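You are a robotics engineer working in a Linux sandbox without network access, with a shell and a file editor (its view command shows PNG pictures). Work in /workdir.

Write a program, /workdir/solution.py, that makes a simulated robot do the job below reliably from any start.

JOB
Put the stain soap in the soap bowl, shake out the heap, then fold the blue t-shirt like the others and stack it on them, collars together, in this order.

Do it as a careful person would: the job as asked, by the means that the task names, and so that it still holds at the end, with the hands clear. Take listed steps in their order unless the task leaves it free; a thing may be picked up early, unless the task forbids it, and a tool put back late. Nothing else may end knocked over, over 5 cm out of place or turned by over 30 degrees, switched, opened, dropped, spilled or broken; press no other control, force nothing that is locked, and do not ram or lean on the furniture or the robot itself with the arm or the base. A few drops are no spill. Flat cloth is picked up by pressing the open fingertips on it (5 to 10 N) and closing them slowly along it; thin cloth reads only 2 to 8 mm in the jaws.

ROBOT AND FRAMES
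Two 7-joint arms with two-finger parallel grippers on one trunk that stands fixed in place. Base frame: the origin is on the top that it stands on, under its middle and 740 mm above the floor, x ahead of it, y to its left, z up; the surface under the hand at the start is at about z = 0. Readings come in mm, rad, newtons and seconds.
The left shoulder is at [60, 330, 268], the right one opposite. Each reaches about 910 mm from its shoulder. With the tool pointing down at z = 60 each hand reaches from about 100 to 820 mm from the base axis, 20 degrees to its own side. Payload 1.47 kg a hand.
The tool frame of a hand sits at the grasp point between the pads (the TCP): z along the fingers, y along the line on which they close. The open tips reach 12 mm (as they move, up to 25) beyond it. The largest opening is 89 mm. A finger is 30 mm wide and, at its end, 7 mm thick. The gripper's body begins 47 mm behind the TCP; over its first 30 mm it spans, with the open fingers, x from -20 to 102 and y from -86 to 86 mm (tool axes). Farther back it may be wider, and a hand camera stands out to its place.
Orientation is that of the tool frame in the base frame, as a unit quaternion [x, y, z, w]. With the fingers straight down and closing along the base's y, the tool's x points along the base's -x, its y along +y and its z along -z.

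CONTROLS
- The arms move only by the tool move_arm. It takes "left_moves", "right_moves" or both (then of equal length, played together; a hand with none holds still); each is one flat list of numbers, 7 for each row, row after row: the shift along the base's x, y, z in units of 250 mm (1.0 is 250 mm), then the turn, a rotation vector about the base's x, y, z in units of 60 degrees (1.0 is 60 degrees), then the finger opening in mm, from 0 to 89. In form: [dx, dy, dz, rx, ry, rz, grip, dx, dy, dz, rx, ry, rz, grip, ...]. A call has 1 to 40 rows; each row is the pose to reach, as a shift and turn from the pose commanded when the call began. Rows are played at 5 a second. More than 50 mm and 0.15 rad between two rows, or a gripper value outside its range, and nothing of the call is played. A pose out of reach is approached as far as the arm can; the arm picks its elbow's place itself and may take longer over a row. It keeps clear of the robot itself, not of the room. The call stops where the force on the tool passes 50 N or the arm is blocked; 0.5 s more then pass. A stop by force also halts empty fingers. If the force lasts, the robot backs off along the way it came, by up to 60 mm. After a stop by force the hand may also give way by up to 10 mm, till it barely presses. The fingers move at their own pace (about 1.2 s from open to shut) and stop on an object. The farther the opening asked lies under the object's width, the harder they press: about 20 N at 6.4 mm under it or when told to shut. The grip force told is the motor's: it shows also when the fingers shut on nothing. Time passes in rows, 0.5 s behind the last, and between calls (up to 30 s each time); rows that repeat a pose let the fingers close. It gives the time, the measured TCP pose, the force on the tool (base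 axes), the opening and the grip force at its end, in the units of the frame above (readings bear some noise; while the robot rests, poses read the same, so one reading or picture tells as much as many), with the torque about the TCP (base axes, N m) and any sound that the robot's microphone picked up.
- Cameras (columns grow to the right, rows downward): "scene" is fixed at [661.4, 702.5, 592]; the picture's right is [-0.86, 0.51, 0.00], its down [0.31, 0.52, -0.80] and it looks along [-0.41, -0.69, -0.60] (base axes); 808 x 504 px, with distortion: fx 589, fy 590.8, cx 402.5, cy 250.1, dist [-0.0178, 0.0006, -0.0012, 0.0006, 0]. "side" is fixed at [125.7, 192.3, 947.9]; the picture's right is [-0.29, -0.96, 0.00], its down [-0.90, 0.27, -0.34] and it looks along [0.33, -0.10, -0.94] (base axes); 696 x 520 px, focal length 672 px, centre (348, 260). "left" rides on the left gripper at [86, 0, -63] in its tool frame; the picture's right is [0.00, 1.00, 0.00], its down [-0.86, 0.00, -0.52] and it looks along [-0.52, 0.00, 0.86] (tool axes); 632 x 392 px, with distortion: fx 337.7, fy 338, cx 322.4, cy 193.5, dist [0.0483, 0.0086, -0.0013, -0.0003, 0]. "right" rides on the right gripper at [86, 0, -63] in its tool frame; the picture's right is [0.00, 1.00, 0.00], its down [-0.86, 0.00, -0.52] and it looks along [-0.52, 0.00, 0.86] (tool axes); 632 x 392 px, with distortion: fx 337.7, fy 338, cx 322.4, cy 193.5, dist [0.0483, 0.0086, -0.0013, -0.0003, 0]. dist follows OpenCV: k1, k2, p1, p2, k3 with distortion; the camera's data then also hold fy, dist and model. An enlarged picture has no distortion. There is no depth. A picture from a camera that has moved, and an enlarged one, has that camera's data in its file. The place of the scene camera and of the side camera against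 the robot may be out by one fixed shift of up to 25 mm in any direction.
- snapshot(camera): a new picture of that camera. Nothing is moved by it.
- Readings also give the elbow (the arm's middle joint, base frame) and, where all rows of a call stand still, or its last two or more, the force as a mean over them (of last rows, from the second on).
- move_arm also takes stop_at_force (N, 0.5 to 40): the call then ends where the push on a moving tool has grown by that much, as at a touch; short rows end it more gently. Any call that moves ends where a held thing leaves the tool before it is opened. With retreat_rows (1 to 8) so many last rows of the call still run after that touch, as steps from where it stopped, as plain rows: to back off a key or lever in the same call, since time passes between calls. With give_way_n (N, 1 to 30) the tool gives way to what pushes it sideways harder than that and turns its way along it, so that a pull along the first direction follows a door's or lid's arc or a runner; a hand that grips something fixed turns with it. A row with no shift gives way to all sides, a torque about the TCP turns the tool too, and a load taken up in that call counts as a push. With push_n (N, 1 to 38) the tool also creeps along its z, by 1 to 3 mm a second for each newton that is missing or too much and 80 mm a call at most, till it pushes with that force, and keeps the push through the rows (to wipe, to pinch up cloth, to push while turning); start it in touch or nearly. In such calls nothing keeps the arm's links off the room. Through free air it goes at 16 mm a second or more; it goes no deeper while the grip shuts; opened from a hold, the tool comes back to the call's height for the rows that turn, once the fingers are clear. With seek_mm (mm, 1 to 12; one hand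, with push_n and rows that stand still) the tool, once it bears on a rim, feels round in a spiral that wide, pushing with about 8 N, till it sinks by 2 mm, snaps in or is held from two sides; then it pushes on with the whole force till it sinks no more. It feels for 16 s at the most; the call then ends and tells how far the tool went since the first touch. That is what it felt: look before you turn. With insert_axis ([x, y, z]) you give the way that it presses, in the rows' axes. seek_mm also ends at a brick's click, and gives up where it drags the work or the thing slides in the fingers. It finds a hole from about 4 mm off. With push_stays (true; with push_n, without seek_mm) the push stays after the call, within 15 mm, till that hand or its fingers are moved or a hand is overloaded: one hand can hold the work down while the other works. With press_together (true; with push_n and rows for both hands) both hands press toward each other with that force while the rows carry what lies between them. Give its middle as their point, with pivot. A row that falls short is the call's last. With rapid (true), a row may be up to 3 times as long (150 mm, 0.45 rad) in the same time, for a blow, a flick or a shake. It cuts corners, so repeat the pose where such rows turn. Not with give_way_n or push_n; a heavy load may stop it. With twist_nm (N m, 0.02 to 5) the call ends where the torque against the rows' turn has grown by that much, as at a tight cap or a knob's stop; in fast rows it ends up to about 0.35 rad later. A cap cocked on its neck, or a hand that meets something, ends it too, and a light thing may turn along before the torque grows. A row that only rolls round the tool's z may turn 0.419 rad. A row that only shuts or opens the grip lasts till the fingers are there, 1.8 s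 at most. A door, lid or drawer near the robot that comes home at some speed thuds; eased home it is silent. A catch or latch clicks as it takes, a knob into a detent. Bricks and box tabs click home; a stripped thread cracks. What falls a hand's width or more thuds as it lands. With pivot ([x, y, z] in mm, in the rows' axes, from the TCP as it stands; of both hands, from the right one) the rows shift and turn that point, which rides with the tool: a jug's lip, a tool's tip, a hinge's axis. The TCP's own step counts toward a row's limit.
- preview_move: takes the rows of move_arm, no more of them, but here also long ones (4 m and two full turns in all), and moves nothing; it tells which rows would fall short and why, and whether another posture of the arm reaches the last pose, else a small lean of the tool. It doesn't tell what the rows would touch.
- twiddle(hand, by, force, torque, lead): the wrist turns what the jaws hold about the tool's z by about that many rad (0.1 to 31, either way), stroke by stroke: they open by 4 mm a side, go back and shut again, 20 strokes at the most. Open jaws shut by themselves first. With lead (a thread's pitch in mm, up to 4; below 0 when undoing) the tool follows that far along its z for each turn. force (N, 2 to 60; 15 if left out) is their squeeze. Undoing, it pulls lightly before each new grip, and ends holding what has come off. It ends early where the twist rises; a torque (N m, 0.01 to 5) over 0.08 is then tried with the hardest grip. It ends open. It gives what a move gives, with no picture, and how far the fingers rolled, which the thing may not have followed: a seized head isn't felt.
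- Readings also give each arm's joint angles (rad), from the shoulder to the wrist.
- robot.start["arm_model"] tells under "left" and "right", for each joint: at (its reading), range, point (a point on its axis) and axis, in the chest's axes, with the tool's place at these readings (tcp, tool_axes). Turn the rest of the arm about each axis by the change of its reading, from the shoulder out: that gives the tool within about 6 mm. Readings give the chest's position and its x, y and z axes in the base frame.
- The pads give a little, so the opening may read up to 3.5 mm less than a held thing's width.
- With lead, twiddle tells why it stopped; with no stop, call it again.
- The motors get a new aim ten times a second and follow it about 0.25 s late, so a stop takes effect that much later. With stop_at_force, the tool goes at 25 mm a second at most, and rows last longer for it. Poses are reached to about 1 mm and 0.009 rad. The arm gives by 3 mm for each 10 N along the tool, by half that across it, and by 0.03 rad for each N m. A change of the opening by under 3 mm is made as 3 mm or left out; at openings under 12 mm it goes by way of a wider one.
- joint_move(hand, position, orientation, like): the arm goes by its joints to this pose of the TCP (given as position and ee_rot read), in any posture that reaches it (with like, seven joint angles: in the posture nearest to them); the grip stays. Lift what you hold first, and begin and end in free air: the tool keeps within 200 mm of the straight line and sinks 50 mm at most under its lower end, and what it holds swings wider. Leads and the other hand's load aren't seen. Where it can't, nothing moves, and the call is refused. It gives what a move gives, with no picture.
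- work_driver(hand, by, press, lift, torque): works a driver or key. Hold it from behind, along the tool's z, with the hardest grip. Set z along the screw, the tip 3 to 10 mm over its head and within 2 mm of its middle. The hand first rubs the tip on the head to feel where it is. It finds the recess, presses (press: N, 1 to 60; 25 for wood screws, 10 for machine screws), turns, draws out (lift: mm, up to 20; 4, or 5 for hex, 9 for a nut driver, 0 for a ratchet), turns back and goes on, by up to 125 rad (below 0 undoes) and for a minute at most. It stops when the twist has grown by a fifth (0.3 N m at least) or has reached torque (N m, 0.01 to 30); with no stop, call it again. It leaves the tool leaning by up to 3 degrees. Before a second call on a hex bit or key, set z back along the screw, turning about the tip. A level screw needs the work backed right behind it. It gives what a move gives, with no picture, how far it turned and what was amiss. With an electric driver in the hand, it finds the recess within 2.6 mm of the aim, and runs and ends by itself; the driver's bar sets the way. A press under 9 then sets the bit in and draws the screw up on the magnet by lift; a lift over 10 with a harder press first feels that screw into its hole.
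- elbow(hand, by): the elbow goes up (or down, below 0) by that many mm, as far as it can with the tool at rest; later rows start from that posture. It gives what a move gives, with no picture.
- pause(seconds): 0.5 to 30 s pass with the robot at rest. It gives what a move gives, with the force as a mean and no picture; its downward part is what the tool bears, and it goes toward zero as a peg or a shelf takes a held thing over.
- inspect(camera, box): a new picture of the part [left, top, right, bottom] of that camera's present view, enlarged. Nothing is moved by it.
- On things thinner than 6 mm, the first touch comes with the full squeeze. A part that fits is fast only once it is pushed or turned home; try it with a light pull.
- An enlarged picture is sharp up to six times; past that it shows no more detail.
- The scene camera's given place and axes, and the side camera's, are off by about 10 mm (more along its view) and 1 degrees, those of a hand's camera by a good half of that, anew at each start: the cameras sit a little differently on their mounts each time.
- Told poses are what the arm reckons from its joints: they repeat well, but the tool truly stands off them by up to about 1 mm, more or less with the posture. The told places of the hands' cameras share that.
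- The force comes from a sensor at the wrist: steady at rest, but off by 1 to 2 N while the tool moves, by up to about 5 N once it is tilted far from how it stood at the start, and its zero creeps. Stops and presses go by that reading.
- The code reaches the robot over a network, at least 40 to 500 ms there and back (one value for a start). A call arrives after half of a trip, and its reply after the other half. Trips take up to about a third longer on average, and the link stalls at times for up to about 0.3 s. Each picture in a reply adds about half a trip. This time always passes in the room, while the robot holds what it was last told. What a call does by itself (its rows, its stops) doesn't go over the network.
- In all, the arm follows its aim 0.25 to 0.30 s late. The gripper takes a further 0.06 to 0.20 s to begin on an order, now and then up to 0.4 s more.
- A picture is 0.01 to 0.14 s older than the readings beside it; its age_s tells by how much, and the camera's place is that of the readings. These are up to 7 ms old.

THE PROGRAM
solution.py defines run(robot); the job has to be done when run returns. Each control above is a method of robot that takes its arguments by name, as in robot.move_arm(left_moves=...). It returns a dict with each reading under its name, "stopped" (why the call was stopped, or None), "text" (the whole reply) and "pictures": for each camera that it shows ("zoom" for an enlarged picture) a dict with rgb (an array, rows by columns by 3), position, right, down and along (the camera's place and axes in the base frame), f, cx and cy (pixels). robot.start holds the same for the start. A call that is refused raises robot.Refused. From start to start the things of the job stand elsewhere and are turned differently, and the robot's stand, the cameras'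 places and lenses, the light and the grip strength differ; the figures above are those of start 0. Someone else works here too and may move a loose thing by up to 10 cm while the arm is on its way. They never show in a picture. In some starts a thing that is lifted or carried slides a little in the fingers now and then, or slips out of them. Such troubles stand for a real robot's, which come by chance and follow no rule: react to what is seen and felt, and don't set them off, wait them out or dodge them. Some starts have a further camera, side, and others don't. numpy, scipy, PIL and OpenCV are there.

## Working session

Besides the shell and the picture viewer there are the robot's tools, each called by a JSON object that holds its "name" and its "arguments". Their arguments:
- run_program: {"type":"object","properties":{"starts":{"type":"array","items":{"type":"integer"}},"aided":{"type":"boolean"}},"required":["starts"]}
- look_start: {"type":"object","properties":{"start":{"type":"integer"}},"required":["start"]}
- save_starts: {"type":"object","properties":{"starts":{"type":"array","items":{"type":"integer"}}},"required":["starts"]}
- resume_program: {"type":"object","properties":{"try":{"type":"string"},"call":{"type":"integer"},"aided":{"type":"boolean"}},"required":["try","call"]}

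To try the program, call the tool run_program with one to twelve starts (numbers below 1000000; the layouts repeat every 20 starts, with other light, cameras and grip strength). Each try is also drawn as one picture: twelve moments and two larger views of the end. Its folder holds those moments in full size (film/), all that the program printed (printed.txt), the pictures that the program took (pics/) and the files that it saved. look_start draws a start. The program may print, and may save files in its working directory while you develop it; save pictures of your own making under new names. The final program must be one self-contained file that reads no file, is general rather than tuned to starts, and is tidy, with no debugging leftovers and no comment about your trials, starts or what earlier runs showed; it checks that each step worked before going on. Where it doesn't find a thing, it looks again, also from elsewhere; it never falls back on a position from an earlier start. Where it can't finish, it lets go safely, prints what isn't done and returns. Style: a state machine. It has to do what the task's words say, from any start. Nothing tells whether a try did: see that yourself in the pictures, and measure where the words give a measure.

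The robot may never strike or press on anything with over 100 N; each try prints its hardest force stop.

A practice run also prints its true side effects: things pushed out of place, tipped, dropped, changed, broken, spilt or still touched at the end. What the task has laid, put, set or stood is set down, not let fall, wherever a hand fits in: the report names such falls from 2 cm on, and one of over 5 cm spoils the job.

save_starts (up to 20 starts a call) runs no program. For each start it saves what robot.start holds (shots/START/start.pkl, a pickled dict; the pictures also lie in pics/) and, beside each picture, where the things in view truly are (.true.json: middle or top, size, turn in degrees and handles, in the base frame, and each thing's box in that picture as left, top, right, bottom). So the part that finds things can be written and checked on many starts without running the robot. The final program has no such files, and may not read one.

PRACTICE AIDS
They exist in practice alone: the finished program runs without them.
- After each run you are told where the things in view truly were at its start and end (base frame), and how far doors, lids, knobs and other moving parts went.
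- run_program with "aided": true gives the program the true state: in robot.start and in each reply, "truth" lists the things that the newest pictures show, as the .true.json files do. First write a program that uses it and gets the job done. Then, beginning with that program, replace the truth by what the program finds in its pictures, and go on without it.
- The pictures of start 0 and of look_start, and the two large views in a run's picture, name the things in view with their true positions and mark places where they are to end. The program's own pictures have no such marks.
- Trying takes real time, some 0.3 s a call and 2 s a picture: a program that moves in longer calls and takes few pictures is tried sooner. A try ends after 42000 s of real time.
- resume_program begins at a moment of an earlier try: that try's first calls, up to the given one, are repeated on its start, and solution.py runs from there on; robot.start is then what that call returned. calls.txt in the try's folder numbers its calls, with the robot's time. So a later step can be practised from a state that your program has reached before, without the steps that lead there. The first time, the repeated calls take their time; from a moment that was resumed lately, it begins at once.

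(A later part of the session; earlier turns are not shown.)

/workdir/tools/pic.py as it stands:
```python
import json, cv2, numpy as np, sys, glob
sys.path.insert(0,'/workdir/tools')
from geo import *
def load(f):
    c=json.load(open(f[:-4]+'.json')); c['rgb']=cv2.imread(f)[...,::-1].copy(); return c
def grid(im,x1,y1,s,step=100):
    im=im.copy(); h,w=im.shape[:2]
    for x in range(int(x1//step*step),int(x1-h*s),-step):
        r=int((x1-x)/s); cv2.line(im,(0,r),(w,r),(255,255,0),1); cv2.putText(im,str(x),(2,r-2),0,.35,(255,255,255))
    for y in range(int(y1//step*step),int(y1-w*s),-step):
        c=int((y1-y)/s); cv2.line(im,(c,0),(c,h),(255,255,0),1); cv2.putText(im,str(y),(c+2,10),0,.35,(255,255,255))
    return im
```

```bash
cd /workdir; for s in 82 92; do echo == $s; grep -E "STATE|MEASURE|take cost|spot|found|snapshot|CAP|END" runs/015_start$s/log.txt | cut -c1-260; done
```

```text
== 82
STATE survey n 0 t 0.0 real 0 17:45:05
  1 snapshot t 0.0 real 1 left  {'own_corners': [[412, 292, 2], [443, 221, 1], [327, 179, 1], [483, 284, 3]], 'neck': [386, 112, 2], 'lies_open': 0.17, 'top_z': 127.0}
  2 snapshot t 0.0 real 1 right  {'own_corners': [[412, 292, 2], [443, 221, 1], [327, 179, 1], [483, 284, 3]], 'neck': [386, 112, 2], 'lies_open': 0.17, 'top_z': 127.0}
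  6 snapshot t 0.0 real 1 left  {'own_corners': [[412, 292, 2], [443, 221, 1], [327, 179, 1], [483, 284, 3]], 'neck': [386, 112, 2], 'lies_open': 0.17, 'top_z': 127.0}
  8 snapshot t 0.0 real 1 left  {'own_corners': [[412, 292, 2], [443, 221, 1], [327, 179, 1], [483, 284, 3]], 'neck': [386, 112, 2], 'lies_open': 0.17, 'top_z': 127.0}
  10 snapshot t 0.0 real 2 left  {'own_corners': [[412, 292, 2], [443, 221, 1], [327, 179, 1], [483, 284, 3]], 'neck': [386, 112, 2], 'lies_open': 0.17, 'top_z': 127.0}
  12 snapshot t 0.0 real 1 left  {'own_corners': [[412, 292, 2], [443, 221, 1], [327, 179, 1], [483, 284, 3]], 'neck': [386, 112, 2], 'lies_open': 0.17, 'top_z': 127.0}
  15 snapshot t 0.0 real 2 right  {'own_corners': [[412, 292, 2], [443, 221, 1], [327, 179, 1], [483, 284, 3]], 'neck': [386, 112, 2], 'lies_open': 0.17, 'top_z': 127.0}
  17 snapshot t 0.0 real 1 right  {'own_corners': [[412, 292, 2], [443, 221, 1], [327, 179, 1], [483, 284, 3]], 'neck': [386, 112, 2], 'lies_open': 0.17, 'top_z': 127.0}
  19 snapshot t 0.0 real 2 right  {'own_corners': [[412, 292, 2], [443, 221, 1], [327, 179, 1], [483, 284, 3]], 'neck': [386, 112, 2], 'lies_open': 0.17, 'top_z': 127.0}
  21 snapshot t 0.0 real 1 right  {'own_corners': [[412, 292, 2], [443, 221, 1], [327, 179, 1], [483, 284, 3]], 'neck': [386, 112, 2], 'lies_open': 0.17, 'top_z': 127.0}
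found bowl [ 120.04050446 -148.13931274] soap [562.2, 149.3, 76.0, 69.7, 43.7] pile [803.0, 225.0, 86.9, 227.7, 203.7] table [472.0, 0.0, 180.0, 1172.0, 780.0]
STATE put_soap n 22 t 29.1 real 96 17:46:41
  25 snapshot t 0.0 real 1 left  {'own_corners': [[412, 292, 2], [443, 221, 1], [327, 179, 1], [483, 284, 3]], 'neck': [386, 112, 2], 'lies_open': 0.17, 'top_z': 127.0}
  27 snapshot t 0.0 real 2 left  {'own_corners': [[412, 292, 2], [443, 221, 1], [327, 179, 1], [483, 284, 3]], 'neck': [386, 112, 2], 'lies_open': 0.17, 'top_z': 127.0}
  32 snapshot t 0.0 real 2 left  {'own_corners': [[412, 292, 2], [443, 221, 1], [327, 179, 1], [483, 284, 3]], 'neck': [386, 112, 2], 'lies_open': 0.17, 'top_z': 127.0}
STATE check_soap n 37 t 56.6 real 180 17:48:05
  39 snapshot t 0.0 real 1 right  {'own_corners': [[412, 292, 2], [443, 221, 1], [327, 179, 1], [483, 284, 3]], 'neck': [386, 112, 2], 'lies_open': 0.17, 'top_z': 127.0}
spot [410.0, -270.0, 90.0, 0.0, 345.0] [280.0, -70.0, 10.0, 0.0, 345.0]
STATE size_up n 39 t 60.0 real 258 17:49:23
  43 snapshot t 0.0 real 1 left  {'own_corners': [[412, 292, 2], [443, 221, 1], [327, 179, 1], [483, 284, 3]], 'neck': [386, 112, 2], 'lies_open': 0.17, 'top_z': 127.0}
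STATE shake_out n 43 t 93.3 real 357 17:51:02
take cost 6.9 {'left': ([471, 325, 0], 70, 0, '->', [251, 153, 14], [], ''), 'right': ([319, 180, 0], 10, 0, '->', [329, -290, 14], [], '')}
STATE size_up n 55 t 131.7 real 1551 18:10:56
  60 snapshot t 0.0 real 2 right  {'own_corners': [[547, 206, 5], [650, -118, 11], [334, -278, 6], [314, 157, 1]], 'neck': [470, -38, 6], 'lies_open': 0.63, 'top_z': 40.0}
  62 snapshot t 0.0 real 2 right  {'own_corners': [[547, 206, 5], [650, -118, 11], [334, -278, 6], [314, 157, 1]], 'neck': [470, -38, 6], 'lies_open': 0.63, 'top_z': 40.0}
STATE lay_flat n 62 t 143.5 real 1598 18:11:43
take cost 26.0 {'left': ([539, 195, 0], 108, 0, '->', [577, 170, 12], [], ''), 'right': ([634, -104, 0], 108, 0, '->', [263, 170, 12], [], '')}
STATE size_up n 73 t 198.1 real 2638 18:29:03
  78 snapshot t 0.0 real 2 left  {'own_corners': [[581, 202, 12], [241, 184, 7], [236, -118, 10], [662, -174, 6]], 'neck': [409, -263, 3], 'lies_open': 0.88, 'top_z': 33.0}
STATE lay_flat n 78 t 208.0 real 2674 18:29:39
take cost 16.6 {'left': ([260, 175, 0], 2, 0, '->', [255, -260, 12], [], ''), 'right': ([569, 191, 4], 2, 20, '->', [565, -260, 15], [], '')}
STATE size_up n 89 t 237.0 real 3388 18:41:33
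  94 snapshot t 0.0 real 2 right  {'own_corners': [[575, -273, 21], [240, -277, 23], [224, 39, 7], [571, 54, 1]], 'neck': [408, 167, 2], 'lies_open': 0.9, 'top_z': 30.0}
STATE lay_flat n 94 t 245.5 real 3434 18:42:19
take cost 27.9 {'left': ([254, -265, 0], -1, 0, '->', [257, -260, 15], [], ''), 'right': ([560, -267, 3], -1, 15, '->', [563, -260, 15], [], '')}
STATE size_up n 105 t 277.8 real 4398 18:58:23
  110 snapshot t 0.0 real 2 right  {'own_corners': [[576, -299, 18], [254, -307, 21], [241, 16, 7], [569, 66, 1]], 'neck': [362, 155, 2], 'lies_open': 0.88, 'top_z': 27.0}
STATE fold_side n 110 t 286.6 real 4430 18:58:55
take cost 8.4 {'right': ([258, -298, 4], -84, 20, '->', [322, -291, 12], [], ''), 'left': ([196, 76, 0], -84, 0, '->', [318, 89, 20], [], '')}
STATE check_sides n 119 t 307.3 real 4819 19:05:24
  124 snapshot t 0.0 real 2 right  {'own_corners': [[564, -302, 6], [373, -304, 26], [288, 41, 14], [568, 66, 2]], 'neck': [345, 154, 2], 'lies_open': 0.69, 'top_z': 38.0}
STATE fold_side n 124 t 315.9 real 4850 19:05:55
take cost 0.0 {'right': ([552, -266, 0], 96, 0, '->', [509, -271, 12], [], ''), 'left': ([562, 62, 0], -84, 0, '->', [403, 44, 20], [], '')}
STATE check_sides n 133 t 341.2 real 5639 19:19:04
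  138 snapshot t 0.0 real 2 right  {'own_corners': [[479, -308, 18], [373, -310, 25], [291, 38, 16], [403, 48, 8]], 'neck': [359, 150, 2], 'lies_open': 0.55, 'top_z': 37.0}
MEASURE check_sides [397.5, -76.2, 92.8, 464.1, 229.7] out 14 excess -6 pile [803.0, 225.0, 86.9, 227.7, 203.7] rel [-323, 388]
STATE fold_half n 138 t 350.3 real 5676 19:19:41
take cost 6.0 {'left': ([293, 127, 0], 48, 0, '->', [312, -262, 28], [], ''), 'right': ([478, 123, 0], -42, 0, '->', [496, -240, 24], [], '')}
STATE check_packet n 147 t 374.8 real 6165 19:27:50
  152 snapshot t 0.0 real 2 left  {'own_corners': [[507, -306, 18], [375, -317, 10], [283, -140, 12], [460, -186, 5]], 'neck': [382, -284, 33], 'lies_open': 0.31, 'top_z': 38.0}
  156 snapshot t 0.0 real 2 right  {'own_corners': [[507, -306, 18], [375, -317, 10], [283, -140, 12], [460, -186, 5]], 'neck': [382, -284, 33], 'lies_open': 0.31, 'top_z': 38.0}
MEASURE check_packet [407.3, -194.1, 93.4, 235.4, 242.0] out 7 excess 2 pile [802.2, 225.6, 87.1, 227.2, 203.7] rel [-439, 373]
STATE size_up n 156 t 392.6 real 6223 19:28:48
  158 snapshot t 0.0 real 1 right  {'own_corners': [[507, -306, 18], [375, -317, 10], [283, -140, 12], [460, -186, 5]], 'neck': [382, -284, 33], 'lies_open': 0.31, 'top_z': 38.0}
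STATE shake_out n 158 t 394.5 real 6230 19:28:55
take cost 5.7 {'left': ([290, -90, 0], -40, 0, '->', [251, 153, 14], [], ''), 'right': ([518, -300, 0], -40, 0, '->', [329, -290, 14], [], '')}
STATE size_up n 170 t 421.9 real 6716 19:37:01
  175 snapshot t 0.0 real 2 right  {'own_corners': [[315, -228, 6], [443, 22, 9], [351, 66, 16], [420, -134, 5]], 'neck': [360, -32, 2], 'lies_open': 0.28, 'top_z': 57.0}
STATE shake_out n 175 t 431.1 real 6748 19:37:33
CAP
END 431.1 real 6748
== 92
STATE survey n 0 t 0.0 real 0 17:44:25
  1 snapshot t 0.0 real 1 left  {'own_corners': [[419, 280, 2], [433, 202, 1], [310, 190, 1], [486, 255, 3]], 'neck': [351, 111, 2], 'lies_open': 0.17, 'top_z': 127.0}
  2 snapshot t 0.0 real 1 right  {'own_corners': [[419, 280, 2], [433, 202, 1], [310, 190, 1], [486, 255, 3]], 'neck': [351, 111, 2], 'lies_open': 0.17, 'top_z': 127.0}
  6 snapshot t 0.0 real 1 left  {'own_corners': [[419, 280, 2], [433, 202, 1], [310, 190, 1], [486, 255, 3]], 'neck': [351, 111, 2], 'lies_open': 0.17, 'top_z': 127.0}
  8 snapshot t 0.0 real 1 left  {'own_corners': [[419, 280, 2], [433, 202, 1], [310, 190, 1], [486, 255, 3]], 'neck': [351, 111, 2], 'lies_open': 0.17, 'top_z': 127.0}
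  10 snapshot t 0.0 real 2 left  {'own_corners': [[419, 280, 2], [433, 202, 1], [310, 190, 1], [486, 255, 3]], 'neck': [351, 111, 2], 'lies_open': 0.17, 'top_z': 127.0}
  12 snapshot t 0.0 real 2 left  {'own_corners': [[419, 280, 2], [433, 202, 1], [310, 190, 1], [486, 255, 3]], 'neck': [351, 111, 2], 'lies_open': 0.17, 'top_z': 127.0}
  15 snapshot t 0.0 real 2 right  {'own_corners': [[419, 280, 2], [433, 202, 1], [310, 190, 1], [486, 255, 3]], 'neck': [351, 111, 2], 'lies_open': 0.17, 'top_z': 127.0}
  17 snapshot t 0.0 real 1 right  {'own_corners': [[419, 280, 2], [433, 202, 1], [310, 190, 1], [486, 255, 3]], 'neck': [351, 111, 2], 'lies_open': 0.17, 'top_z': 127.0}
  19 snapshot t 0.0 real 1 right  {'own_corners': [[419, 280, 2], [433, 202, 1], [310, 190, 1], [486, 255, 3]], 'neck': [351, 111, 2], 'lies_open': 0.17, 'top_z': 127.0}
  21 snapshot t 0.0 real 2 right  {'own_corners': [[419, 280, 2], [433, 202, 1], [310, 190, 1], [486, 255, 3]], 'neck': [351, 111, 2], 'lies_open': 0.17, 'top_z': 127.0}
found bowl [ 126.24596405 -153.21572876] soap [588.0, 173.8, 90.0, 67.5, 45.0] pile [834.1, 186.8, 98.7, 227.7, 205.1] table [472.0, 0.0, 180.0, 1172.0, 780.0]
STATE put_soap n 22 t 29.8 real 105 17:46:10
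  25 snapshot t 0.0 real 1 right  {'own_corners': [[419, 280, 2], [433, 202, 1], [310, 190, 1], [486, 255, 3]], 'neck': [351, 111, 2], 'lies_open': 0.17, 'top_z': 127.0}
  27 snapshot t 0.0 real 1 right  {'own_corners': [[419, 280, 2], [433, 202, 1], [310, 190, 1], [486, 255, 3]], 'neck': [351, 111, 2], 'lies_open': 0.17, 'top_z': 127.0}
  32 snapshot t 0.0 real 2 right  {'own_corners': [[419, 280, 2], [433, 202, 1], [310, 190, 1], [486, 255, 3]], 'neck': [351, 111, 2], 'lies_open': 0.17, 'top_z': 127.0}
STATE check_soap n 37 t 56.2 real 200 17:47:45
  40 snapshot t 0.0 real 1 right  {'own_corners': [[419, 280, 2], [433, 202, 1], [310, 190, 1], [486, 255, 3]], 'neck': [351, 111, 2], 'lies_open': 0.17, 'top_z': 127.0}
spot [420.0, -260.0, 90.0, 0.0, 345.0] [280.0, -70.0, 10.0, 0.0, 345.0]
STATE size_up n 40 t 61.1 real 259 17:48:44
  43 snapshot t 0.0 real 1 left  {'own_corners': [[419, 280, 2], [433, 202, 1], [310, 190, 1], [486, 255, 3]], 'neck': [351, 111, 2], 'lies_open': 0.17, 'top_z': 127.0}
STATE shake_out n 43 t 92.1 real 347 17:50:12
take cost 7.4 {'left': ([484, 299, 4], -125, 20, '->', [251, 153, 14], [], ''), 'right': ([301, 194, 0], -10, 0, '->', [329, -290, 14], [], '')}
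STATE size_up n 55 t 131.1 real 1675 18:12:20
  60 snapshot t 0.0 real 2 right  {'own_corners': [[532, 220, 2], [650, -109, 12], [336, -281, 8], [314, 208, 5]], 'neck': [466, -31, 6], 'lies_open': 0.64, 'top_z': 41.0}
  62 snapshot t 0.0 real 2 right  {'own_corners': [[532, 220, 2], [650, -109, 12], [336, -281, 8], [314, 208, 5]], 'neck': [466, -31, 6], 'lies_open': 0.64, 'top_z': 41.0}
STATE lay_flat n 62 t 144.2 real 1726 18:13:12
take cost 45.3 {'left': ([524, 202, 0], -71, 0, '->', [471, 220, 12], [], ''), 'right': ([633, -96, 0], 109, 0, '->', [199, 63, 12], [], '')}
STATE size_up n 73 t 199.3 real 2885 18:32:30
  78 snapshot t 0.0 real 2 left  {'own_corners': [[477, 238, 13], [183, 63, 16], [358, -239, 8], [716, -44, 14]], 'neck': [539, -238, 2], 'lies_open': 0.87, 'top_z': 29.0}
STATE lay_flat n 78 t 208.5 real 2930 18:33:15
take cost 28.4 {'left': ([202, 68, 0], 31, 0, '->', [266, -250, 12], [], ''), 'right': ([467, 225, 0], 31, 0, '->', [574, -250, 12], [], '')}
STATE size_up n 89 t 239.1 real 3666 18:45:31
  94 snapshot t 0.0 real 2 right  {'own_corners': [[568, -282, 26], [244, -270, 15], [229, 38, 8], [682, 71, 1]], 'neck': [414, 173, 2], 'lies_open': 0.94, 'top_z': 31.0}
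STATE lay_flat n 94 t 249.2 real 3707 18:46:13
take cost 29.5 {'left': ([262, -268, 0], -1, 0, '->', [269, -250, 12], [], ''), 'right': ([564, -271, 3], -1, 15, '->', [571, -250, 12], [], '')}
STATE size_up n 105 t 280.9 real 4607 19:01:12
  110 snapshot t 0.0 real 1 right  {'own_corners': [[572, -279, 32], [247, -266, 17], [193, 48, 8], [577, 43, 1]], 'neck': [438, 175, 2], 'lies_open': 0.9, 'top_z': 35.0}
STATE lay_flat n 110 t 289.7 real 4640 19:01:45
take cost 23.5 {'left': ([261, -254, 0], -2, 0, '->', [266, -250, 12], [], ''), 'right': ([570, -266, 0], -2, 0, '->', [574, -250, 12], [], '')}
STATE size_up n 121 t 320.2 real 5615 19:18:00
  126 snapshot t 0.0 real 2 right  {'own_corners': [[573, -278, 33], [250, -281, 18], [222, 32, 7], [572, 37, 1]], 'neck': [428, 159, 2], 'lies_open': 0.89, 'top_z': 35.0}
STATE fold_side n 126 t 329.4 real 5658 19:18:43
take cost 5.4 {'right': ([260, -266, 4], -91, 20, '->', [337, -268, 12], [], ''), 'left': ([223, 82, 0], -91, 0, '->', [405, 78, 20], [], '')}
STATE check_sides n 135 t 351.2 real 6009 19:24:34
  140 snapshot t 0.0 real 1 right  {'own_corners': [[583, -271, 32], [371, -291, 33], [413, 38, 28], [571, 36, 1]], 'neck': [412, 156, 2], 'lies_open': 0.65, 'top_z': 36.0}
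STATE fold_side n 140 t 360.8 real 6035 19:25:00
take cost 0.0 {'right': ([584, -274, 0], 89, 0, '->', [505, -272, 12], [], ''), 'left': ([601, 85, 0], 89, 0, '->', [480, 88, 20], [], '')}
STATE check_sides n 149 t 388.2 real 6476 19:32:22
  154 snapshot t 0.0 real 2 right  {'own_corners': [[448, -278, 10], [349, -284, 32], [414, 27, 22], [491, 52, 9]], 'neck': [430, 156, 2], 'lies_open': 0.47, 'top_z': 36.0}
MEASURE check_sides [435.5, -60.9, 86.9, 442.6, 194.3] out 20 excess 7 pile [834.1, 186.8, 98.7, 227.7, 205.1] rel [-184, 432]
STATE shake_out n 154 t 397.8 real 6516 19:33:02
CAP
END 397.8 real 6516
```

```bash
cd /workdir; for s in 80 81 83 85 87 88 90 95 96 98; do echo == $s; grep -E "MEASURE|CAP|END" runs/015_start$s/log.txt | cut -c1-220; done; cat dev/stacks.py; cat dev/lib.py
```

```text
== 80
MEASURE check_sides [405.7, 82.5, 10.2, 482.8, 200.7] out 9 excess -13 pile [482.3, -266.9, -10.8, 227.6, 205.1] rel [-141, 329]
MEASURE check_packet [284.7, 60.9, 9.1, 236.5, 219.6] out 4 excess -11 pile [481.9, -266.0, -11.1, 227.6, 205.1] rel [-257, 283]
MEASURE check_stack [490.1, -265.4, -12.0, 231.2, 227.0] out 7 excess -8 pile [481.9, -266.0, -11.1, 227.6, 205.1] rel [8, 2]
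END 337.9 real 5553
== 81
MEASURE check_sides [370.9, 121.0, 30.4, 482.7, 219.5] out 10 excess -12 pile [521.9, -166.7, -2.7, 228.5, 203.0] rel [-164, 280]
MEASURE check_packet [268.5, 57.0, 28.9, 234.0, 226.6] out 9 excess -6 pile [522.3, -163.8, -2.5, 228.2, 204.0] rel [-263, 209]
MEASURE check_stack [520.5, -167.7, -10.8, 229.6, 244.8] out 13 excess 5 pile [522.3, -163.8, -2.5, 228.2, 204.0] rel [-2, -4]
CAP
END 405.5 real 6750
== 83
MEASURE check_sides [406.5, -66.7, 16.7, 479.5, 207.1] out 10 excess -12 pile [521.0, -513.0, 5.7, 226.4, 203.3] rel [-70, 455]
MEASURE check_packet [285.2, -97.1, 19.4, 240.4, 225.5] out 4 excess -11 pile [519.7, -512.1, 5.9, 227.1, 204.6] rel [-190, 437]
MEASURE check_stack [514.7, -503.5, 6.2, 230.8, 229.4] out 12 excess -3 pile [519.7, -512.1, 5.9, 227.1, 204.6] rel [-4, 9]
END 327.3 real 5651
== 85
MEASURE check_sides [387.8, -43.8, 9.2, 481.5, 198.0] out 11 excess -11 pile [492.1, -531.2, 22.8, 227.8, 203.7] rel [93, 490]
MEASURE check_packet [272.0, -56.5, 9.4, 237.6, 217.7] out 4 excess -11 pile [490.5, -529.7, 23.0, 227.6, 205.2] rel [-16, 521]
MEASURE check_stack [479.3, -539.6, 22.6, 232.1, 222.0] out 10 excess -5 pile [490.5, -529.7, 23.0, 227.6, 205.2] rel [-14, -5]
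END 348.3 real 5761
== 87
MEASURE check_sides [358.7, -13.7, 4.6, 481.9, 206.5] out 20 excess -2 pile [430.0, -473.5, 19.6, 227.6, 205.1] rel [87, 457]
MEASURE check_packet [234.6, -36.2, 4.4, 237.5, 232.8] out 5 excess -7 pile [429.4, -472.2, 19.7, 227.5, 205.4] rel [-37, 476]
MEASURE check_stack [433.9, -473.5, 16.0, 230.2, 239.1] out 12 excess -1 pile [429.4, -472.2, 19.7, 227.5, 205.4] rel [4, -3]
CAP
END 422.1 real 6559
== 88
MEASURE check_sides [386.7, -65.7, -10.9, 483.3, 200.1] out 10 excess -12 pile [477.9, -517.2, -13.0, 228.1, 204.4] rel [-190, 419]
MEASURE check_packet [271.3, -40.6, -10.0, 237.2, 218.6] out 6 excess -9 pile [479.0, -515.4, -13.0, 227.8, 205.3] rel [-309, 416]
MEASURE check_stack [457.7, -514.8, -11.5, 228.1, 228.7] out 13 excess -2 pile [479.0, -515.4, -13.0, 227.8, 205.3] rel [-21, -4]
END 322.1 real 5507
== 90
MEASURE check_sides [400.8, 47.4, 9.7, 482.6, 199.2] out 8 excess -14 pile [484.2, -386.0, 6.5, 227.4, 206.1] rel [-34, 440]
MEASURE check_packet [278.5, 29.8, 10.0, 237.5, 214.3] out 4 excess -11 pile [483.9, -385.6, 6.7, 227.6, 205.4] rel [-155, 437]
MEASURE check_stack [461.0, -388.1, 5.2, 225.3, 215.8] out 9 excess -6 pile [483.9, -385.6, 6.7, 227.6, 205.4] rel [-23, 0]
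CAP
END 423.5 real 6704
== 95
MEASURE check_sides [404.0, -50.5, 8.4, 478.0, 199.7] out 8 excess -14 pile [508.3, -479.0, 14.7, 227.1, 203.6] rel [8, 441]
MEASURE check_packet [282.5, -66.4, 8.8, 236.3, 216.2] out 4 excess -11 pile [508.9, -477.8, 14.8, 227.6, 205.6] rel [-114, 456]
MEASURE check_stack [511.7, -467.6, 16.0, 228.3, 223.4] out 11 excess -4 pile [508.9, -477.8, 14.8, 227.6, 205.6] rel [5, 9]
END 331.5 real 5247
== 96
MEASURE check_sides [376.6, 84.5, 20.6, 482.1, 208.8] out 10 excess -12 pile [507.9, -196.3, -20.3, 229.9, 205.7] rel [-221, 218]
MEASURE check_packet [266.5, 38.9, 20.6, 238.1, 222.7] out 4 excess -11 pile [509.2, -196.8, -20.6, 227.7, 205.6] rel [-310, 135]
MEASURE check_stack [508.0, -199.3, -23.9, 231.5, 228.4] out 12 excess -3 pile [509.2, -196.8, -20.6, 227.7, 205.6] rel [0, -3]
END 345.3 real 5958
== 98
MEASURE check_sides [353.7, 91.6, 20.3, 482.5, 207.0] out 10 excess -12 pile [447.5, -238.6, 28.6, 229.4, 206.0] rel [75, 335]
MEASURE check_packet [242.6, 50.9, 20.9, 235.9, 220.3] out 3 excess -12 pile [448.8, -238.3, 28.4, 227.5, 205.4] rel [-44, 352]
MEASURE check_stack [435.1, -252.8, 27.6, 230.2, 224.0] out 9 excess -6 pile [448.8, -238.3, 28.4, 227.5, 205.4] rel [-19, -6]
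END 348.6 real 5754
exec(open('/workdir/dev/lib.py').read())
I=[]
for a in sys.argv[1:]:
    T=Try(a); M=[e for e in T.E if e['kind']=='measure']; row=[]
    for m in M:
        if m['state'] not in('check_packet','check_stack'): continue
        n=max(k for k in T.pics if k<=m['n']); v=T.view(n); z=14 if m['state']=='check_packet' else 55; b=B_(m['shape']); P=B_(m['pile'])
        f=b if z==14 else P; q=Patch(f.centre,(160,150),.9,f.angle); im=show(q,v.onto(q,z,v.rgb)); drawbox(im,q,b)
        if z>20:
            drawbox(im,q,Box(P.centre,P.angle,244,215),(255,255,255))
            t=T.truth(n); r=T.truth(n,'red') or T.truth(max(k for k in T.pics if T.truth(k,'red')),'red'); RP=Box(r['centre'][:2],r['yaw']-90,244,215)
            tk=[k for k in T.takes if k['state']=='stack' and k['n']<n][-1]
            print(T.name,'rel',r0(P.local(b.centre)),'ang %.0f'%wrap(b.angle-P.angle),'true middle',r0(RP.local(np.array(t['centre'][:2]))),'neck',r0(RP.local(np.array(t['neck'][:2]))),t['neck'][2],'hem',r0(RP.local(np.array(t['own_corners'])[:2,:2])),'top',t['top_z'],'pile err',r0(RP.local(P.centre)),r0(wrap(P.angle-RP.angle)))
            print('     ',[l.strip()[:220] for l in open(T.d+'/log.txt') if l.startswith('take')][T.takes.index(tk)])
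        row.append(label(im,'%s %dx%d'%(T.name,b.length,b.width)))
    I+=(row+[np.zeros((10,10,3),np.uint8)]*2)[:2]
sheet(I,6,'/workdir/view/a.png')
import sys,time,json,glob,os,re,pickle; sys.path.insert(0,'/workdir/tools')
from pic import load
for _f in ('a_motion','b_sight','c_cloth','d_hands','e_job'):
    if os.path.exists(f'/workdir/src/{_f}.py'): exec(compile(open(f'/workdir/src/{_f}.py').read(),_f+'.py','exec'))
def r0(v,k=0): return np.round(np.array(v,float),k).tolist() if k else np.round(np.array(v,float)).astype(int).tolist()
def handpics(d): return [f for f in sorted(glob.glob(d+'/pics/*.png')) if 'left' in f or 'right' in f]
def mk(f,op=89): return View('left' if 'left' in f else 'right',load(f),op)
class Run:
    def __init__(s,d,sl=slice(2,10)):
        s.d=d; s.V=[mk(f) for f in handpics(d)[sl]]
        s.green={h:np.median(np.concatenate([v.table_tones() for v in s.V if v.hand==h]),0) for h in HANDS}
        for v in s.V: v.balance(s.green[v.hand])
        c=d+'/mount.pkl'
        if not os.path.exists(c): pickle.dump(mount_errors(s.V),open(c,'wb'))
        s.err=pickle.load(open(c,'rb'))
        for v in s.V: v.mount(s.err[v.hand])
        s.table=find_table(s.V)
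    def view(s,f,op=89):
        if isinstance(f,int): f=glob.glob(s.d+'/pics/%03d_*.png'%f)[0]
        v=mk(f,op); v.balance(s.green[v.hand]); v.mount(s.err[v.hand]); return v
def show(patch,img): return np.ascontiguousarray(img[::-1,::-1])
def px(patch,xy):
    c=(np.array(xy)-patch.corner)@patch.axes.T/patch.step; return np.stack([patch.shape[1]-1-c[...,1],patch.shape[0]-1-c[...,0]],-1).round().astype(np.int32)
def sheet(I,cols,out):
    H=max(i.shape[0] for i in I); W=max(i.shape[1] for i in I); I=[np.pad(i,((0,H-i.shape[0]),(0,W-i.shape[1]),(0,0))) for i in I]
    I=I+[I[0]*0]*(-len(I)%cols); cv2.imwrite(out,np.vstack([np.hstack(I[i:i+cols]) for i in range(0,len(I),cols)])[...,::-1])
def label(im,t,y=16): cv2.putText(im,t,(4,y),0,.5,(0,0,0),3); cv2.putText(im,t,(4,y),0,.5,(255,255,255),1); return im
def drawbox(im,patch,b,col=(255,255,0)): cv2.polylines(im,[px(patch,[b.point(a*b.length/2,c*b.width/2) for a,c in((1,1),(1,-1),(-1,-1),(-1,1))])],True,col,1)
def looks(d):
    fs=sorted(glob.glob(d+'/pics/*.png')); out=[]
    for i,f in enumerate(fs):
        if 'scene' in f and i>4 and 'scene' not in fs[i-1] and fs[i-1][-8:]==fs[i-2][-8:] and json.load(open(fs[i-2][:-3]+'json'))['position'][2]>550: out.append(fs[i-2])
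    return out
def pic(v,c,half,s,z=4,ang=0,outline=True):
    q=Patch((c.points.min(0)+c.points.max(0))/2,half,s,ang); im=show(q,v.onto(q,z,v.rgb))
    if outline: cv2.polylines(im,[px(q,c.outline)],True,(255,255,0),1)
    return q,im
class Try:
    """A run with the events.pkl layer"""
    def __init__(s,d):
        if not os.path.isdir(d): d=sorted(glob.glob('/workdir/runs/*_start%s'%d))[-1]
        s.d=d; s.name=d.split('start')[-1]; s.E=pickle.load(open(d+'/events.pkl','rb')); c=[e for e in s.E if e['kind']=='calib'][-1]
        s.green,s.err,s.table,s.bowl,s.pile=c['green'],c['errors'],B_(c['table']),c['bowl'],B_(c['pile'])
        s.pics={e['n']:e for e in s.E if e['kind']=='pic'}; s.looks=[e for e in s.E if e['kind']=='look']; s.takes=[e for e in s.E if e['kind']=='take']
    def rgb(s,n): return cv2.imread(s.d+'/v%03d.png'%n)[...,::-1].copy()
    def view(s,n):
        e=s.pics[n]; v=View(e['camera'],dict(e['data'],rgb=s.rgb(n)),e['opening']); v.balance(s.green[v.hand]); v.mount(s.err[v.hand]); return v
    def tagged(s,t): return [n for n,e in s.pics.items() if e['tag']==t]
    def truth(s,n,name='blue'): return next((t for t in s.pics[n]['truth'] or [] if name in t['name']),None)
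def B_(b): return b and Box(b[:2],*b[2:])
def batch(*k): return [Try(d) for a in k for d in sorted(glob.glob('/workdir/runs/%03d_start*'%a),key=lambda d:int(d.split('start')[-1])) if os.path.exists(d+'/events.pkl')]
class R0:
    class Refused(Exception): pass
    def __init__(s,i): s.start=pickle.load(open(f'/workdir/shots/{i}/start.pkl','rb'))
def job_of(T):
    J=Job(R0(int(T.name)%20)); J.bowl,J.pile,J.eyes.table=T.bowl,T.pile,T.table; return J
def explain(J,plan):
    paths={h:o.path for h,o in plan.options.items()}; n=len(next(iter(paths.values()))); B={}
    for h,p in paths.items():
        arm=J.rig.arms[h]; q0,st,b=arm.follow([p],[4]*(n-1)); B[h]=b[0]; print(h,'strain',r0(st,1),'own',r0(plan.options[h].cost,1),getattr(plan.options[h],'way',''))
        q=q0
        for k in range(n):
            for sh in ((1,) if k==0 else (.25,.5,.75,1)):
                P=p[0] if k==0 else between(p[k-1],p[k],sh); q,e=arm.inverse(q,tcp_of(P)[None],P[1].as_matrix()[None],6)
            print('   ',k,r0(p[k][0]),r0(q[0],2),r0(e,3),r0(arm.follow([p[:k+1]],[4]*k)[1],1))
    if len(B)==2:
        a,b=B['left'],B['right']; d=norm(a[:,:,None,:3]-b[:,None,:,:3])-a[:,:,None,3]-b[:,None,:,3]
        print('gap',[(r0(x.min()),*map(int,np.unravel_index(x.argmin(),x.shape))) for x in d[::4]])
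```

```bash
cd /workdir; for s in 80 81 83 85 87 88 90 95 96 98; do echo == $s; grep -E "STATE (shake_out|lay_flat|fold_side)|take cost|spot|snapshot" runs/015_start$s/log.txt | awk '/^spot/{f=1} f{print} /fold_side/{exit}' | cut -c1-230; done; cat dev/hems.py
```

```text
== 80
spot [200.0, 40.0, 10.0, 0.0, 345.0] [320.0, 90.0, 0.0, 0.0, 345.0]
  42 snapshot t 0.0 real 2 left  {'own_corners': [[578, 155, 2], [516, 108, 1], [447, 211, 1], [587, 85, 3]], 'neck': [397, 137, 2], 'lies_open': 0.17, 'top_z': 128.0}
STATE shake_out n 42 t 81.2 real 272 17:49:42
take cost 9.8 {'left': ([445, 220, 0], 110, 0, '->', [330, 315, 14], [], ''), 'right': ([624, 107, 4], -5, 20, '->', [330, -135, 14], [], '')}
  59 snapshot t 0.0 real 2 left  {'own_corners': [[620, -145, 2], [663, 211, 6], [325, 311, 6], [378, -166, 26]], 'neck': [490, 92, 2], 'lies_open': 0.66, 'top_z': 32.0}
  63 snapshot t 0.0 real 2 right  {'own_corners': [[620, -145, 2], [663, 211, 6], [325, 311, 6], [378, -166, 26]], 'neck': [490, 92, 2], 'lies_open': 0.66, 'top_z': 32.0}
STATE lay_flat n 63 t 131.9 real 1368 18:07:58
take cost 6.1 {'left': ([647, 193, 0], -97, 0, '->', [183, 196, 15], [], ''), 'right': ([609, -123, 0], -97, 0, '->', [237, -113, 12], [], '')}
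  79 snapshot t 0.0 real 3 left  {'own_corners': [[225, -136, 13], [164, 201, 16], [494, 366, 9], [606, -74, 18]], 'neck': [642, 136, 2], 'lies_open': 0.95, 'top_z': 21.0}
STATE fold_side n 79 t 177.6 real 2338 18:24:08
== 81
spot [190.0, 20.0, 30.0, 0.0, 345.0] [270.0, 260.0, -20.0, 0.0, 345.0]
  42 snapshot t 0.0 real 3 left  {'own_corners': [[601, 297, 2], [534, 257, 1], [478, 367, 1], [602, 226, 3]], 'neck': [419, 300, 2], 'lies_open': 0.17, 'top_z': 126.0}
STATE shake_out n 42 t 81.8 real 272 17:49:00
take cost 9.8 {'left': ([477, 375, 0], 105, 0, '->', [356, 468, 14], [], ''), 'right': ([582, 201, 7], 110, 35, '->', [202, 45, 14], [], '')}
  59 snapshot t 0.0 real 3 left  {'own_corners': [[512, -60, 20], [631, 264, 7], [352, 458, 1], [225, 17, 13]], 'neck': [355, 179, 2], 'lies_open': 0.7, 'top_z': 37.0}
  61 snapshot t 0.0 real 2 left  {'own_corners': [[512, -60, 20], [631, 264, 7], [352, 458, 1], [225, 17, 13]], 'neck': [355, 179, 2], 'lies_open': 0.7, 'top_z': 37.0}
STATE lay_flat n 61 t 133.5 real 1651 18:11:59
take cost 15.3 {'left': ([611, 253, 0], -111, 0, '->', [124, 154, 15], [], ''), 'right': ([506, -26, 0], 69, 0, '->', [273, -104, 12], [], '')}
  77 snapshot t 0.0 real 2 left  {'own_corners': [[262, -148, 13], [100, 141, 18], [422, 363, 17], [571, -26, 3]], 'neck': [579, 243, 2], 'lies_open': 0.94, 'top_z': 29.0}
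STATE fold_side n 77 t 180.6 real 2828 18:31:36
== 83
spot [210.0, -140.0, 20.0, 0.0, 345.0] [270.0, -210.0, 20.0, 0.0, 345.0]
  55 snapshot t 0.0 real 1 right  {'own_corners': [[597, -136, 2], [521, -155, 1], [499, -34, 1], [578, -205, 3]], 'neck': [423, -81, 2], 'lies_open': 0.17, 'top_z': 126.0}
STATE shake_out n 55 t 96.6 real 416 17:51:21
take cost 1.7 {'left': ([503, -24, 0], -90, 0, '->', [202, 5, 14], [], ''), 'right': ([623, -197, 0], -30, 0, '->', [356, -418, 14], [], '')}
  72 snapshot t 0.0 real 2 right  {'own_corners': [[621, -325, 2], [546, 18, 11], [201, 4, 8], [411, -422, 32]], 'neck': [425, -152, 2], 'lies_open': 0.65, 'top_z': 34.0}
  74 snapshot t 0.0 real 1 right  {'own_corners': [[621, -325, 2], [546, 18, 11], [201, 4, 8], [411, -422, 32]], 'neck': [425, -152, 2], 'lies_open': 0.65, 'top_z': 34.0}
STATE lay_flat n 74 t 143.0 real 1698 18:12:44
take cost 16.6 {'left': ([538, -2, 0], -77, 0, '->', [166, 11, 12], [], ''), 'right': ([606, -312, 0], -77, 0, '->', [273, -284, 15], [], '')}
  90 snapshot t 0.0 real 2 right  {'own_corners': [[258, -306, 17], [132, 11, 15], [423, 182, 1], [616, -173, 17]], 'neck': [633, 17, 2], 'lies_open': 0.94, 'top_z': 27.0}
STATE fold_side n 90 t 181.3 real 2598 18:27:44
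== 85
spot [190.0, -80.0, 10.0, 0.0, 345.0] [280.0, -110.0, 10.0, 0.0, 345.0]
  43 snapshot t 0.0 real 2 right  {'own_corners': [[586, -60, 2], [509, -66, 1], [507, 57, 1], [555, -125, 3]], 'neck': [425, 24, 2], 'lies_open': 0.17, 'top_z': 128.0}
STATE shake_out n 43 t 92.8 real 344 17:50:49
take cost 5.7 {'left': ([513, 66, 0], 80, 0, '->', [251, 113, 14], [], ''), 'right': ([601, -126, 0], 140, 0, '->', [329, -330, 14], [], '')}
  60 snapshot t 0.0 real 2 right  {'own_corners': [[611, -286, 2], [596, 65, 12], [251, 117, 13], [390, -329, 29]], 'neck': [442, -81, 2], 'lies_open': 0.66, 'top_z': 34.0}
  62 snapshot t 0.0 real 2 right  {'own_corners': [[611, -286, 2], [596, 65, 12], [251, 117, 13], [390, -329, 29]], 'neck': [442, -81, 2], 'lies_open': 0.66, 'top_z': 34.0}
STATE lay_flat n 62 t 146.6 real 1672 18:12:57
take cost 20.6 {'left': ([583, 50, 0], -87, 0, '->', [173, 76, 12], [], ''), 'right': ([596, -269, 0], 93, 0, '->', [227, -233, 15], [], '')}
  78 snapshot t 0.0 real 2 right  {'own_corners': [[204, -249, 19], [150, 77, 19], [475, 234, 8], [589, -232, 17]], 'neck': [630, 5, 2], 'lies_open': 0.97, 'top_z': 24.0}
STATE fold_side n 78 t 187.9 real 2662 18:29:27
== 87
spot [150.0, -10.0, 0.0, 0.0, 345.0] [260.0, -60.0, 0.0, 0.0, 345.0]
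  59 snapshot t 0.0 real 2 right  {'own_corners': [[531, -28, 2], [453, -33, 1], [454, 91, 1], [499, -92, 3]], 'neck': [371, 59, 2], 'lies_open': 0.17, 'top_z': 128.0}
STATE shake_out n 59 t 115.5 real 387 17:50:54
take cost 6.2 {'left': ([460, 100, 0], 75, 0, '->', [270, 165, 14], [], ''), 'right': ([544, -96, 0], -40, 0, '->', [270, -285, 17], [], '')}
  76 snapshot t 0.0 real 3 right  {'own_corners': [[572, -257, 8], [605, 82, 9], [272, 170, 1], [340, -317, 1]], 'neck': [431, -45, 2], 'lies_open': 0.67, 'top_z': 32.0}
  78 snapshot t 0.0 real 2 right  {'own_corners': [[572, -257, 8], [605, 82, 9], [272, 170, 1], [340, -317, 1]], 'neck': [431, -45, 2], 'lies_open': 0.67, 'top_z': 32.0}
STATE lay_flat n 78 t 164.6 real 1594 18:11:01
take cost 7.1 {'left': ([593, 66, 0], -95, 0, '->', [160, 147, 15], [], ''), 'right': ([566, -249, 0], 85, 0, '->', [160, -167, 15], [], '')}
  94 snapshot t 0.0 real 2 right  {'own_corners': [[139, -184, 18], [129, 157, 17], [506, 250, 10], [531, -230, 3]], 'neck': [609, -1, 2], 'lies_open': 0.97, 'top_z': 27.0}
STATE fold_side n 94 t 200.4 real 2374 18:24:01
== 88
spot [190.0, -30.0, -10.0, 0.0, 345.0] [280.0, -90.0, 10.0, 0.0, 345.0]
  43 snapshot t 0.0 real 1 right  {'own_corners': [[619, -50, 2], [541, -43, 1], [559, 79, 1], [578, -108, 3]], 'neck': [472, 59, 2], 'lies_open': 0.17, 'top_z': 128.0}
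STATE shake_out n 43 t 76.0 real 274 17:49:44
take cost 5.8 {'left': ([565, 88, 0], 70, 0, '->', [251, 133, 14], [], ''), 'right': ([621, -117, 0], 130, 0, '->', [329, -310, 14], [], '')}
  60 snapshot t 0.0 real 2 right  {'own_corners': [[600, -253, 3], [589, 83, 12], [243, 133, 16], [379, -339, 11]], 'neck': [440, -64, 2], 'lies_open': 0.66, 'top_z': 30.0}
  62 snapshot t 0.0 real 2 right  {'own_corners': [[600, -253, 3], [589, 83, 12], [243, 133, 16], [379, -339, 11]], 'neck': [440, -64, 2], 'lies_open': 0.66, 'top_z': 30.0}
STATE lay_flat n 62 t 125.2 real 1446 18:09:17
take cost 5.1 {'left': ([578, 67, 0], -86, 0, '->', [227, 122, 12], [], ''), 'right': ([589, -245, 0], 94, 0, '->', [173, -185, 15], [], '')}
  78 snapshot t 0.0 real 3 right  {'own_corners': [[142, -184, 18], [197, 134, 15], [565, 161, 9], [489, -350, 2]], 'neck': [631, -109, 2], 'lies_open': 0.99, 'top_z': 23.0}
STATE fold_side n 78 t 165.2 real 2259 18:22:50
== 90
spot [200.0, 0.0, 10.0, 0.0, 345.0] [280.0, -40.0, 10.0, 0.0, 345.0]
  41 snapshot t 0.0 real 3 left  {'own_corners': [[628, 41, 2], [549, 38, 1], [553, 162, 1], [594, -22, 3]], 'neck': [469, 131, 2], 'lies_open': 0.17, 'top_z': 128.0}
STATE shake_out n 41 t 91.2 real 329 17:49:55
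take cost 6.6 {'left': ([558, 171, 0], -100, 0, '->', [251, 183, 14], [], ''), 'right': ([638, -25, 0], -40, 0, '->', [329, -260, 14], [], '')}
  58 snapshot t 0.0 real 3 right  {'own_corners': [[614, -196, 3], [600, 146, 11], [249, 188, 13], [398, -282, 5]], 'neck': [447, 0, 2], 'lies_open': 0.66, 'top_z': 31.0}
  60 snapshot t 0.0 real 3 right  {'own_corners': [[614, -196, 3], [600, 146, 11], [249, 188, 13], [398, -282, 5]], 'neck': [447, 0, 2], 'lies_open': 0.66, 'top_z': 31.0}
STATE lay_flat n 60 t 142.1 real 1537 18:10:03
take cost 9.1 {'left': ([588, 129, 0], -86, 0, '->', [183, 156, 15], [], ''), 'right': ([606, -185, 0], 94, 0, '->', [237, -153, 12], [], '')}
  76 snapshot t 0.0 real 3 left  {'own_corners': [[210, -167, 14], [154, 157, 14], [522, 244, 19], [594, -103, 19]], 'neck': [642, 83, 2], 'lies_open': 0.93, 'top_z': 28.0}
STATE fold_side n 76 t 185.6 real 2443 18:25:10
== 95
spot [200.0, -90.0, 10.0, 0.0, 345.0] [290.0, 60.0, -10.0, 0.0, 345.0]
  43 snapshot t 0.0 real 2 right  {'own_corners': [[602, -30, 2], [533, -66, 1], [483, 46, 1], [599, -101, 3]], 'neck': [421, -17, 2], 'lies_open': 0.17, 'top_z': 128.0}
STATE shake_out n 43 t 91.6 real 348 17:50:59
take cost 5.6 {'left': ([483, 57, 0], -75, 0, '->', [339, 280, 14], [], ''), 'right': ([641, -84, 0], -15, 0, '->', [261, -163, 14], [], '')}
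  60 snapshot t 0.0 real 1 left  {'own_corners': [[546, -217, 2], [648, 125, 10], [334, 278, 1], [314, -214, 6]], 'neck': [456, 37, 2], 'lies_open': 0.66, 'top_z': 31.0}
  64 snapshot t 0.0 real 2 right  {'own_corners': [[546, -217, 2], [648, 125, 10], [334, 278, 1], [314, -214, 6]], 'neck': [456, 37, 2], 'lies_open': 0.66, 'top_z': 31.0}
STATE lay_flat n 64 t 143.1 real 1521 18:10:32
take cost 21.2 {'left': ([632, 113, 0], -106, 0, '->', [183, 66, 12], [], ''), 'right': ([541, -191, 0], 74, 0, '->', [237, -243, 15], [], '')}
  80 snapshot t 0.0 real 2 right  {'own_corners': [[212, -261, 22], [150, 73, 16], [530, 143, 24], [595, -201, 19]], 'neck': [647, -17, 2], 'lies_open': 0.93, 'top_z': 33.0}
STATE fold_side n 80 t 181.5 real 2384 18:24:55
== 96
spot [180.0, 30.0, 20.0, 0.0, 345.0] [270.0, 230.0, -20.0, 0.0, 345.0]
  42 snapshot t 0.0 real 3 left  {'own_corners': [[650, 278, 2], [578, 248, 1], [538, 364, 1], [642, 207, 3]], 'neck': [470, 306, 2], 'lies_open': 0.17, 'top_z': 128.0}
STATE shake_out n 42 t 82.8 real 292 17:50:00
take cost 17.2 {'left': ([539, 373, 0], 100, 0, '->', [356, 438, 14], [], ''), 'right': ([624, 188, 7], 105, 35, '->', [202, 15, 14], [], '')}
  59 snapshot t 0.0 real 2 left  {'own_corners': [[509, -67, 14], [632, 223, 8], [350, 422, 14], [242, -14, 15]], 'neck': [367, 146, 2], 'lies_open': 0.68, 'top_z': 39.0}
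  61 snapshot t 0.0 real 3 left  {'own_corners': [[509, -67, 14], [632, 223, 8], [350, 422, 14], [242, -14, 15]], 'neck': [367, 146, 2], 'lies_open': 0.68, 'top_z': 39.0}
STATE lay_flat n 61 t 136.4 real 1788 18:14:56
take cost 10.9 {'left': ([613, 213, 0], -111, 0, '->', [142, 165, 15], [], ''), 'right': ([507, -46, 0], -111, 0, '->', [237, -98, 12], [], '')}
  77 snapshot t 0.0 real 2 left  {'own_corners': [[221, -159, 4], [106, 155, 18], [409, 374, 10], [599, -103, 10]], 'neck': [602, 172, 2], 'lies_open': 0.99, 'top_z': 23.0}
STATE fold_side n 77 t 180.7 real 2782 18:31:29
== 98
spot [160.0, 20.0, 20.0, 0.0, 345.0] [270.0, 130.0, 0.0, 0.0, 345.0]
  42 snapshot t 0.0 real 3 left  {'own_corners': [[542, 225, 2], [475, 186, 1], [420, 296, 1], [542, 154, 3]], 'neck': [360, 230, 2], 'lies_open': 0.17, 'top_z': 128.0}
STATE shake_out n 42 t 82.0 real 280 17:49:07
take cost 12.7 {'left': ([420, 306, 0], 105, 0, '->', [280, 355, 17], [], ''), 'right': ([582, 171, 4], -15, 20, '->', [280, -95, 14], [], '')}
  59 snapshot t 0.0 real 2 left  {'own_corners': [[565, -107, 2], [611, 246, 11], [287, 361, 1], [326, -125, 17]], 'neck': [438, 133, 2], 'lies_open': 0.66, 'top_z': 29.0}
  63 snapshot t 0.0 real 2 right  {'own_corners': [[565, -107, 2], [611, 246, 11], [287, 361, 1], [326, -125, 17]], 'neck': [438, 133, 2], 'lies_open': 0.66, 'top_z': 29.0}
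STATE lay_flat n 63 t 141.0 real 1546 18:10:13
take cost 6.3 {'left': ([596, 235, 0], -97, 0, '->', [116, 171, 15], [], ''), 'right': ([556, -80, 0], 83, 0, '->', [223, -124, 12], [], '')}
  79 snapshot t 0.0 real 3 left  {'own_corners': [[204, -149, 21], [86, 169, 16], [397, 384, 5], [576, -41, 16]], 'neck': [579, 177, 2], 'lies_open': 0.97, 'top_z': 23.0}
STATE fold_side n 79 t 183.7 real 2422 18:24:49
exec(open('/workdir/dev/lib.py').read())
I=[]
for a in sys.argv[1:]:
    T=Try(a); TL=[l.strip()[:200] for l in open(T.d+'/log.txt') if l.startswith('take')]
    for k,tk in enumerate(T.takes):
        if tk['state']!='lay_flat': continue
        e0=[e for e in T.looks if e['n']<=tk['n']][-1]; e1=[e for e in T.looks if e['n']>tk['n']]
        if not e1: continue
        row=[]
        for e in (e0,e1[0]):
            v=T.view(e['n']); c=Cloth(v,T.table,4); b=c.body()
            if not b: row.append(np.zeros((110,440,3),np.uint8)); continue
            q=Patch(b.point(30,0),(55,220),1.,b.angle); im=show(q,v.onto(q,4,v.rgb)); t=T.truth(e['n'])
            if e is e0:
                P={h:p[1][0][:2] for h,p in tk['paths'].items()}
                for h,p in tk['paths'].items():
                    d=Rot.from_quat(p[1][1]).apply([0,1,0])[:2]*22.5
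                    cv2.line(im,*[tuple(px(q,p[1][0][:2]+s*d).tolist()) for s in(1,-1)],(255,255,255) if h=='left' else (255,0,255),1)
                tilt=lambda p:r0(np.degrees(np.arcsin(b.axes@Rot.from_quat(p[1]).apply([0,0,1])[:2])))
                S=Box((tk['paths']['left'][-3][0]+tk['paths']['right'][-3][0])[:2]/2,heading(tk['paths']['left'][-3][0]-tk['paths']['right'][-3][0])-90,0,0)
                t2=lambda p:r0(np.degrees(np.arcsin(S.axes@Rot.from_quat(p[1]).apply([0,0,1])[:2])))
                print(T.name,e['n'],'pinch',{h[0]:r0(b.local(p)) for h,p in P.items()},'true',r0(b.local(np.array(t['own_corners'])[:2,:2])),'w %.0f'%b.width,'tilts',[tilt(p[1]) for p in tk['paths'].values()],'high',[t2(p[4]) for p in tk['paths'].values()],'low',[t2(p[6]) for p in tk['paths'].values()],'last',[t2(p[-3]) for p in tk['paths'].values()],'far %.0f'%S.local(tk['paths']['left'][4][0][:2])[0],end=' ')
            else: print('-> neck',r0(b.local(c.neck(b))),'hem at',r0(S.local(b.centre)))
            row.append(label(im,'%s %d'%(T.name,e['n'])))
        I+=row
sheet(I,4,'/workdir/view/a.png')
```

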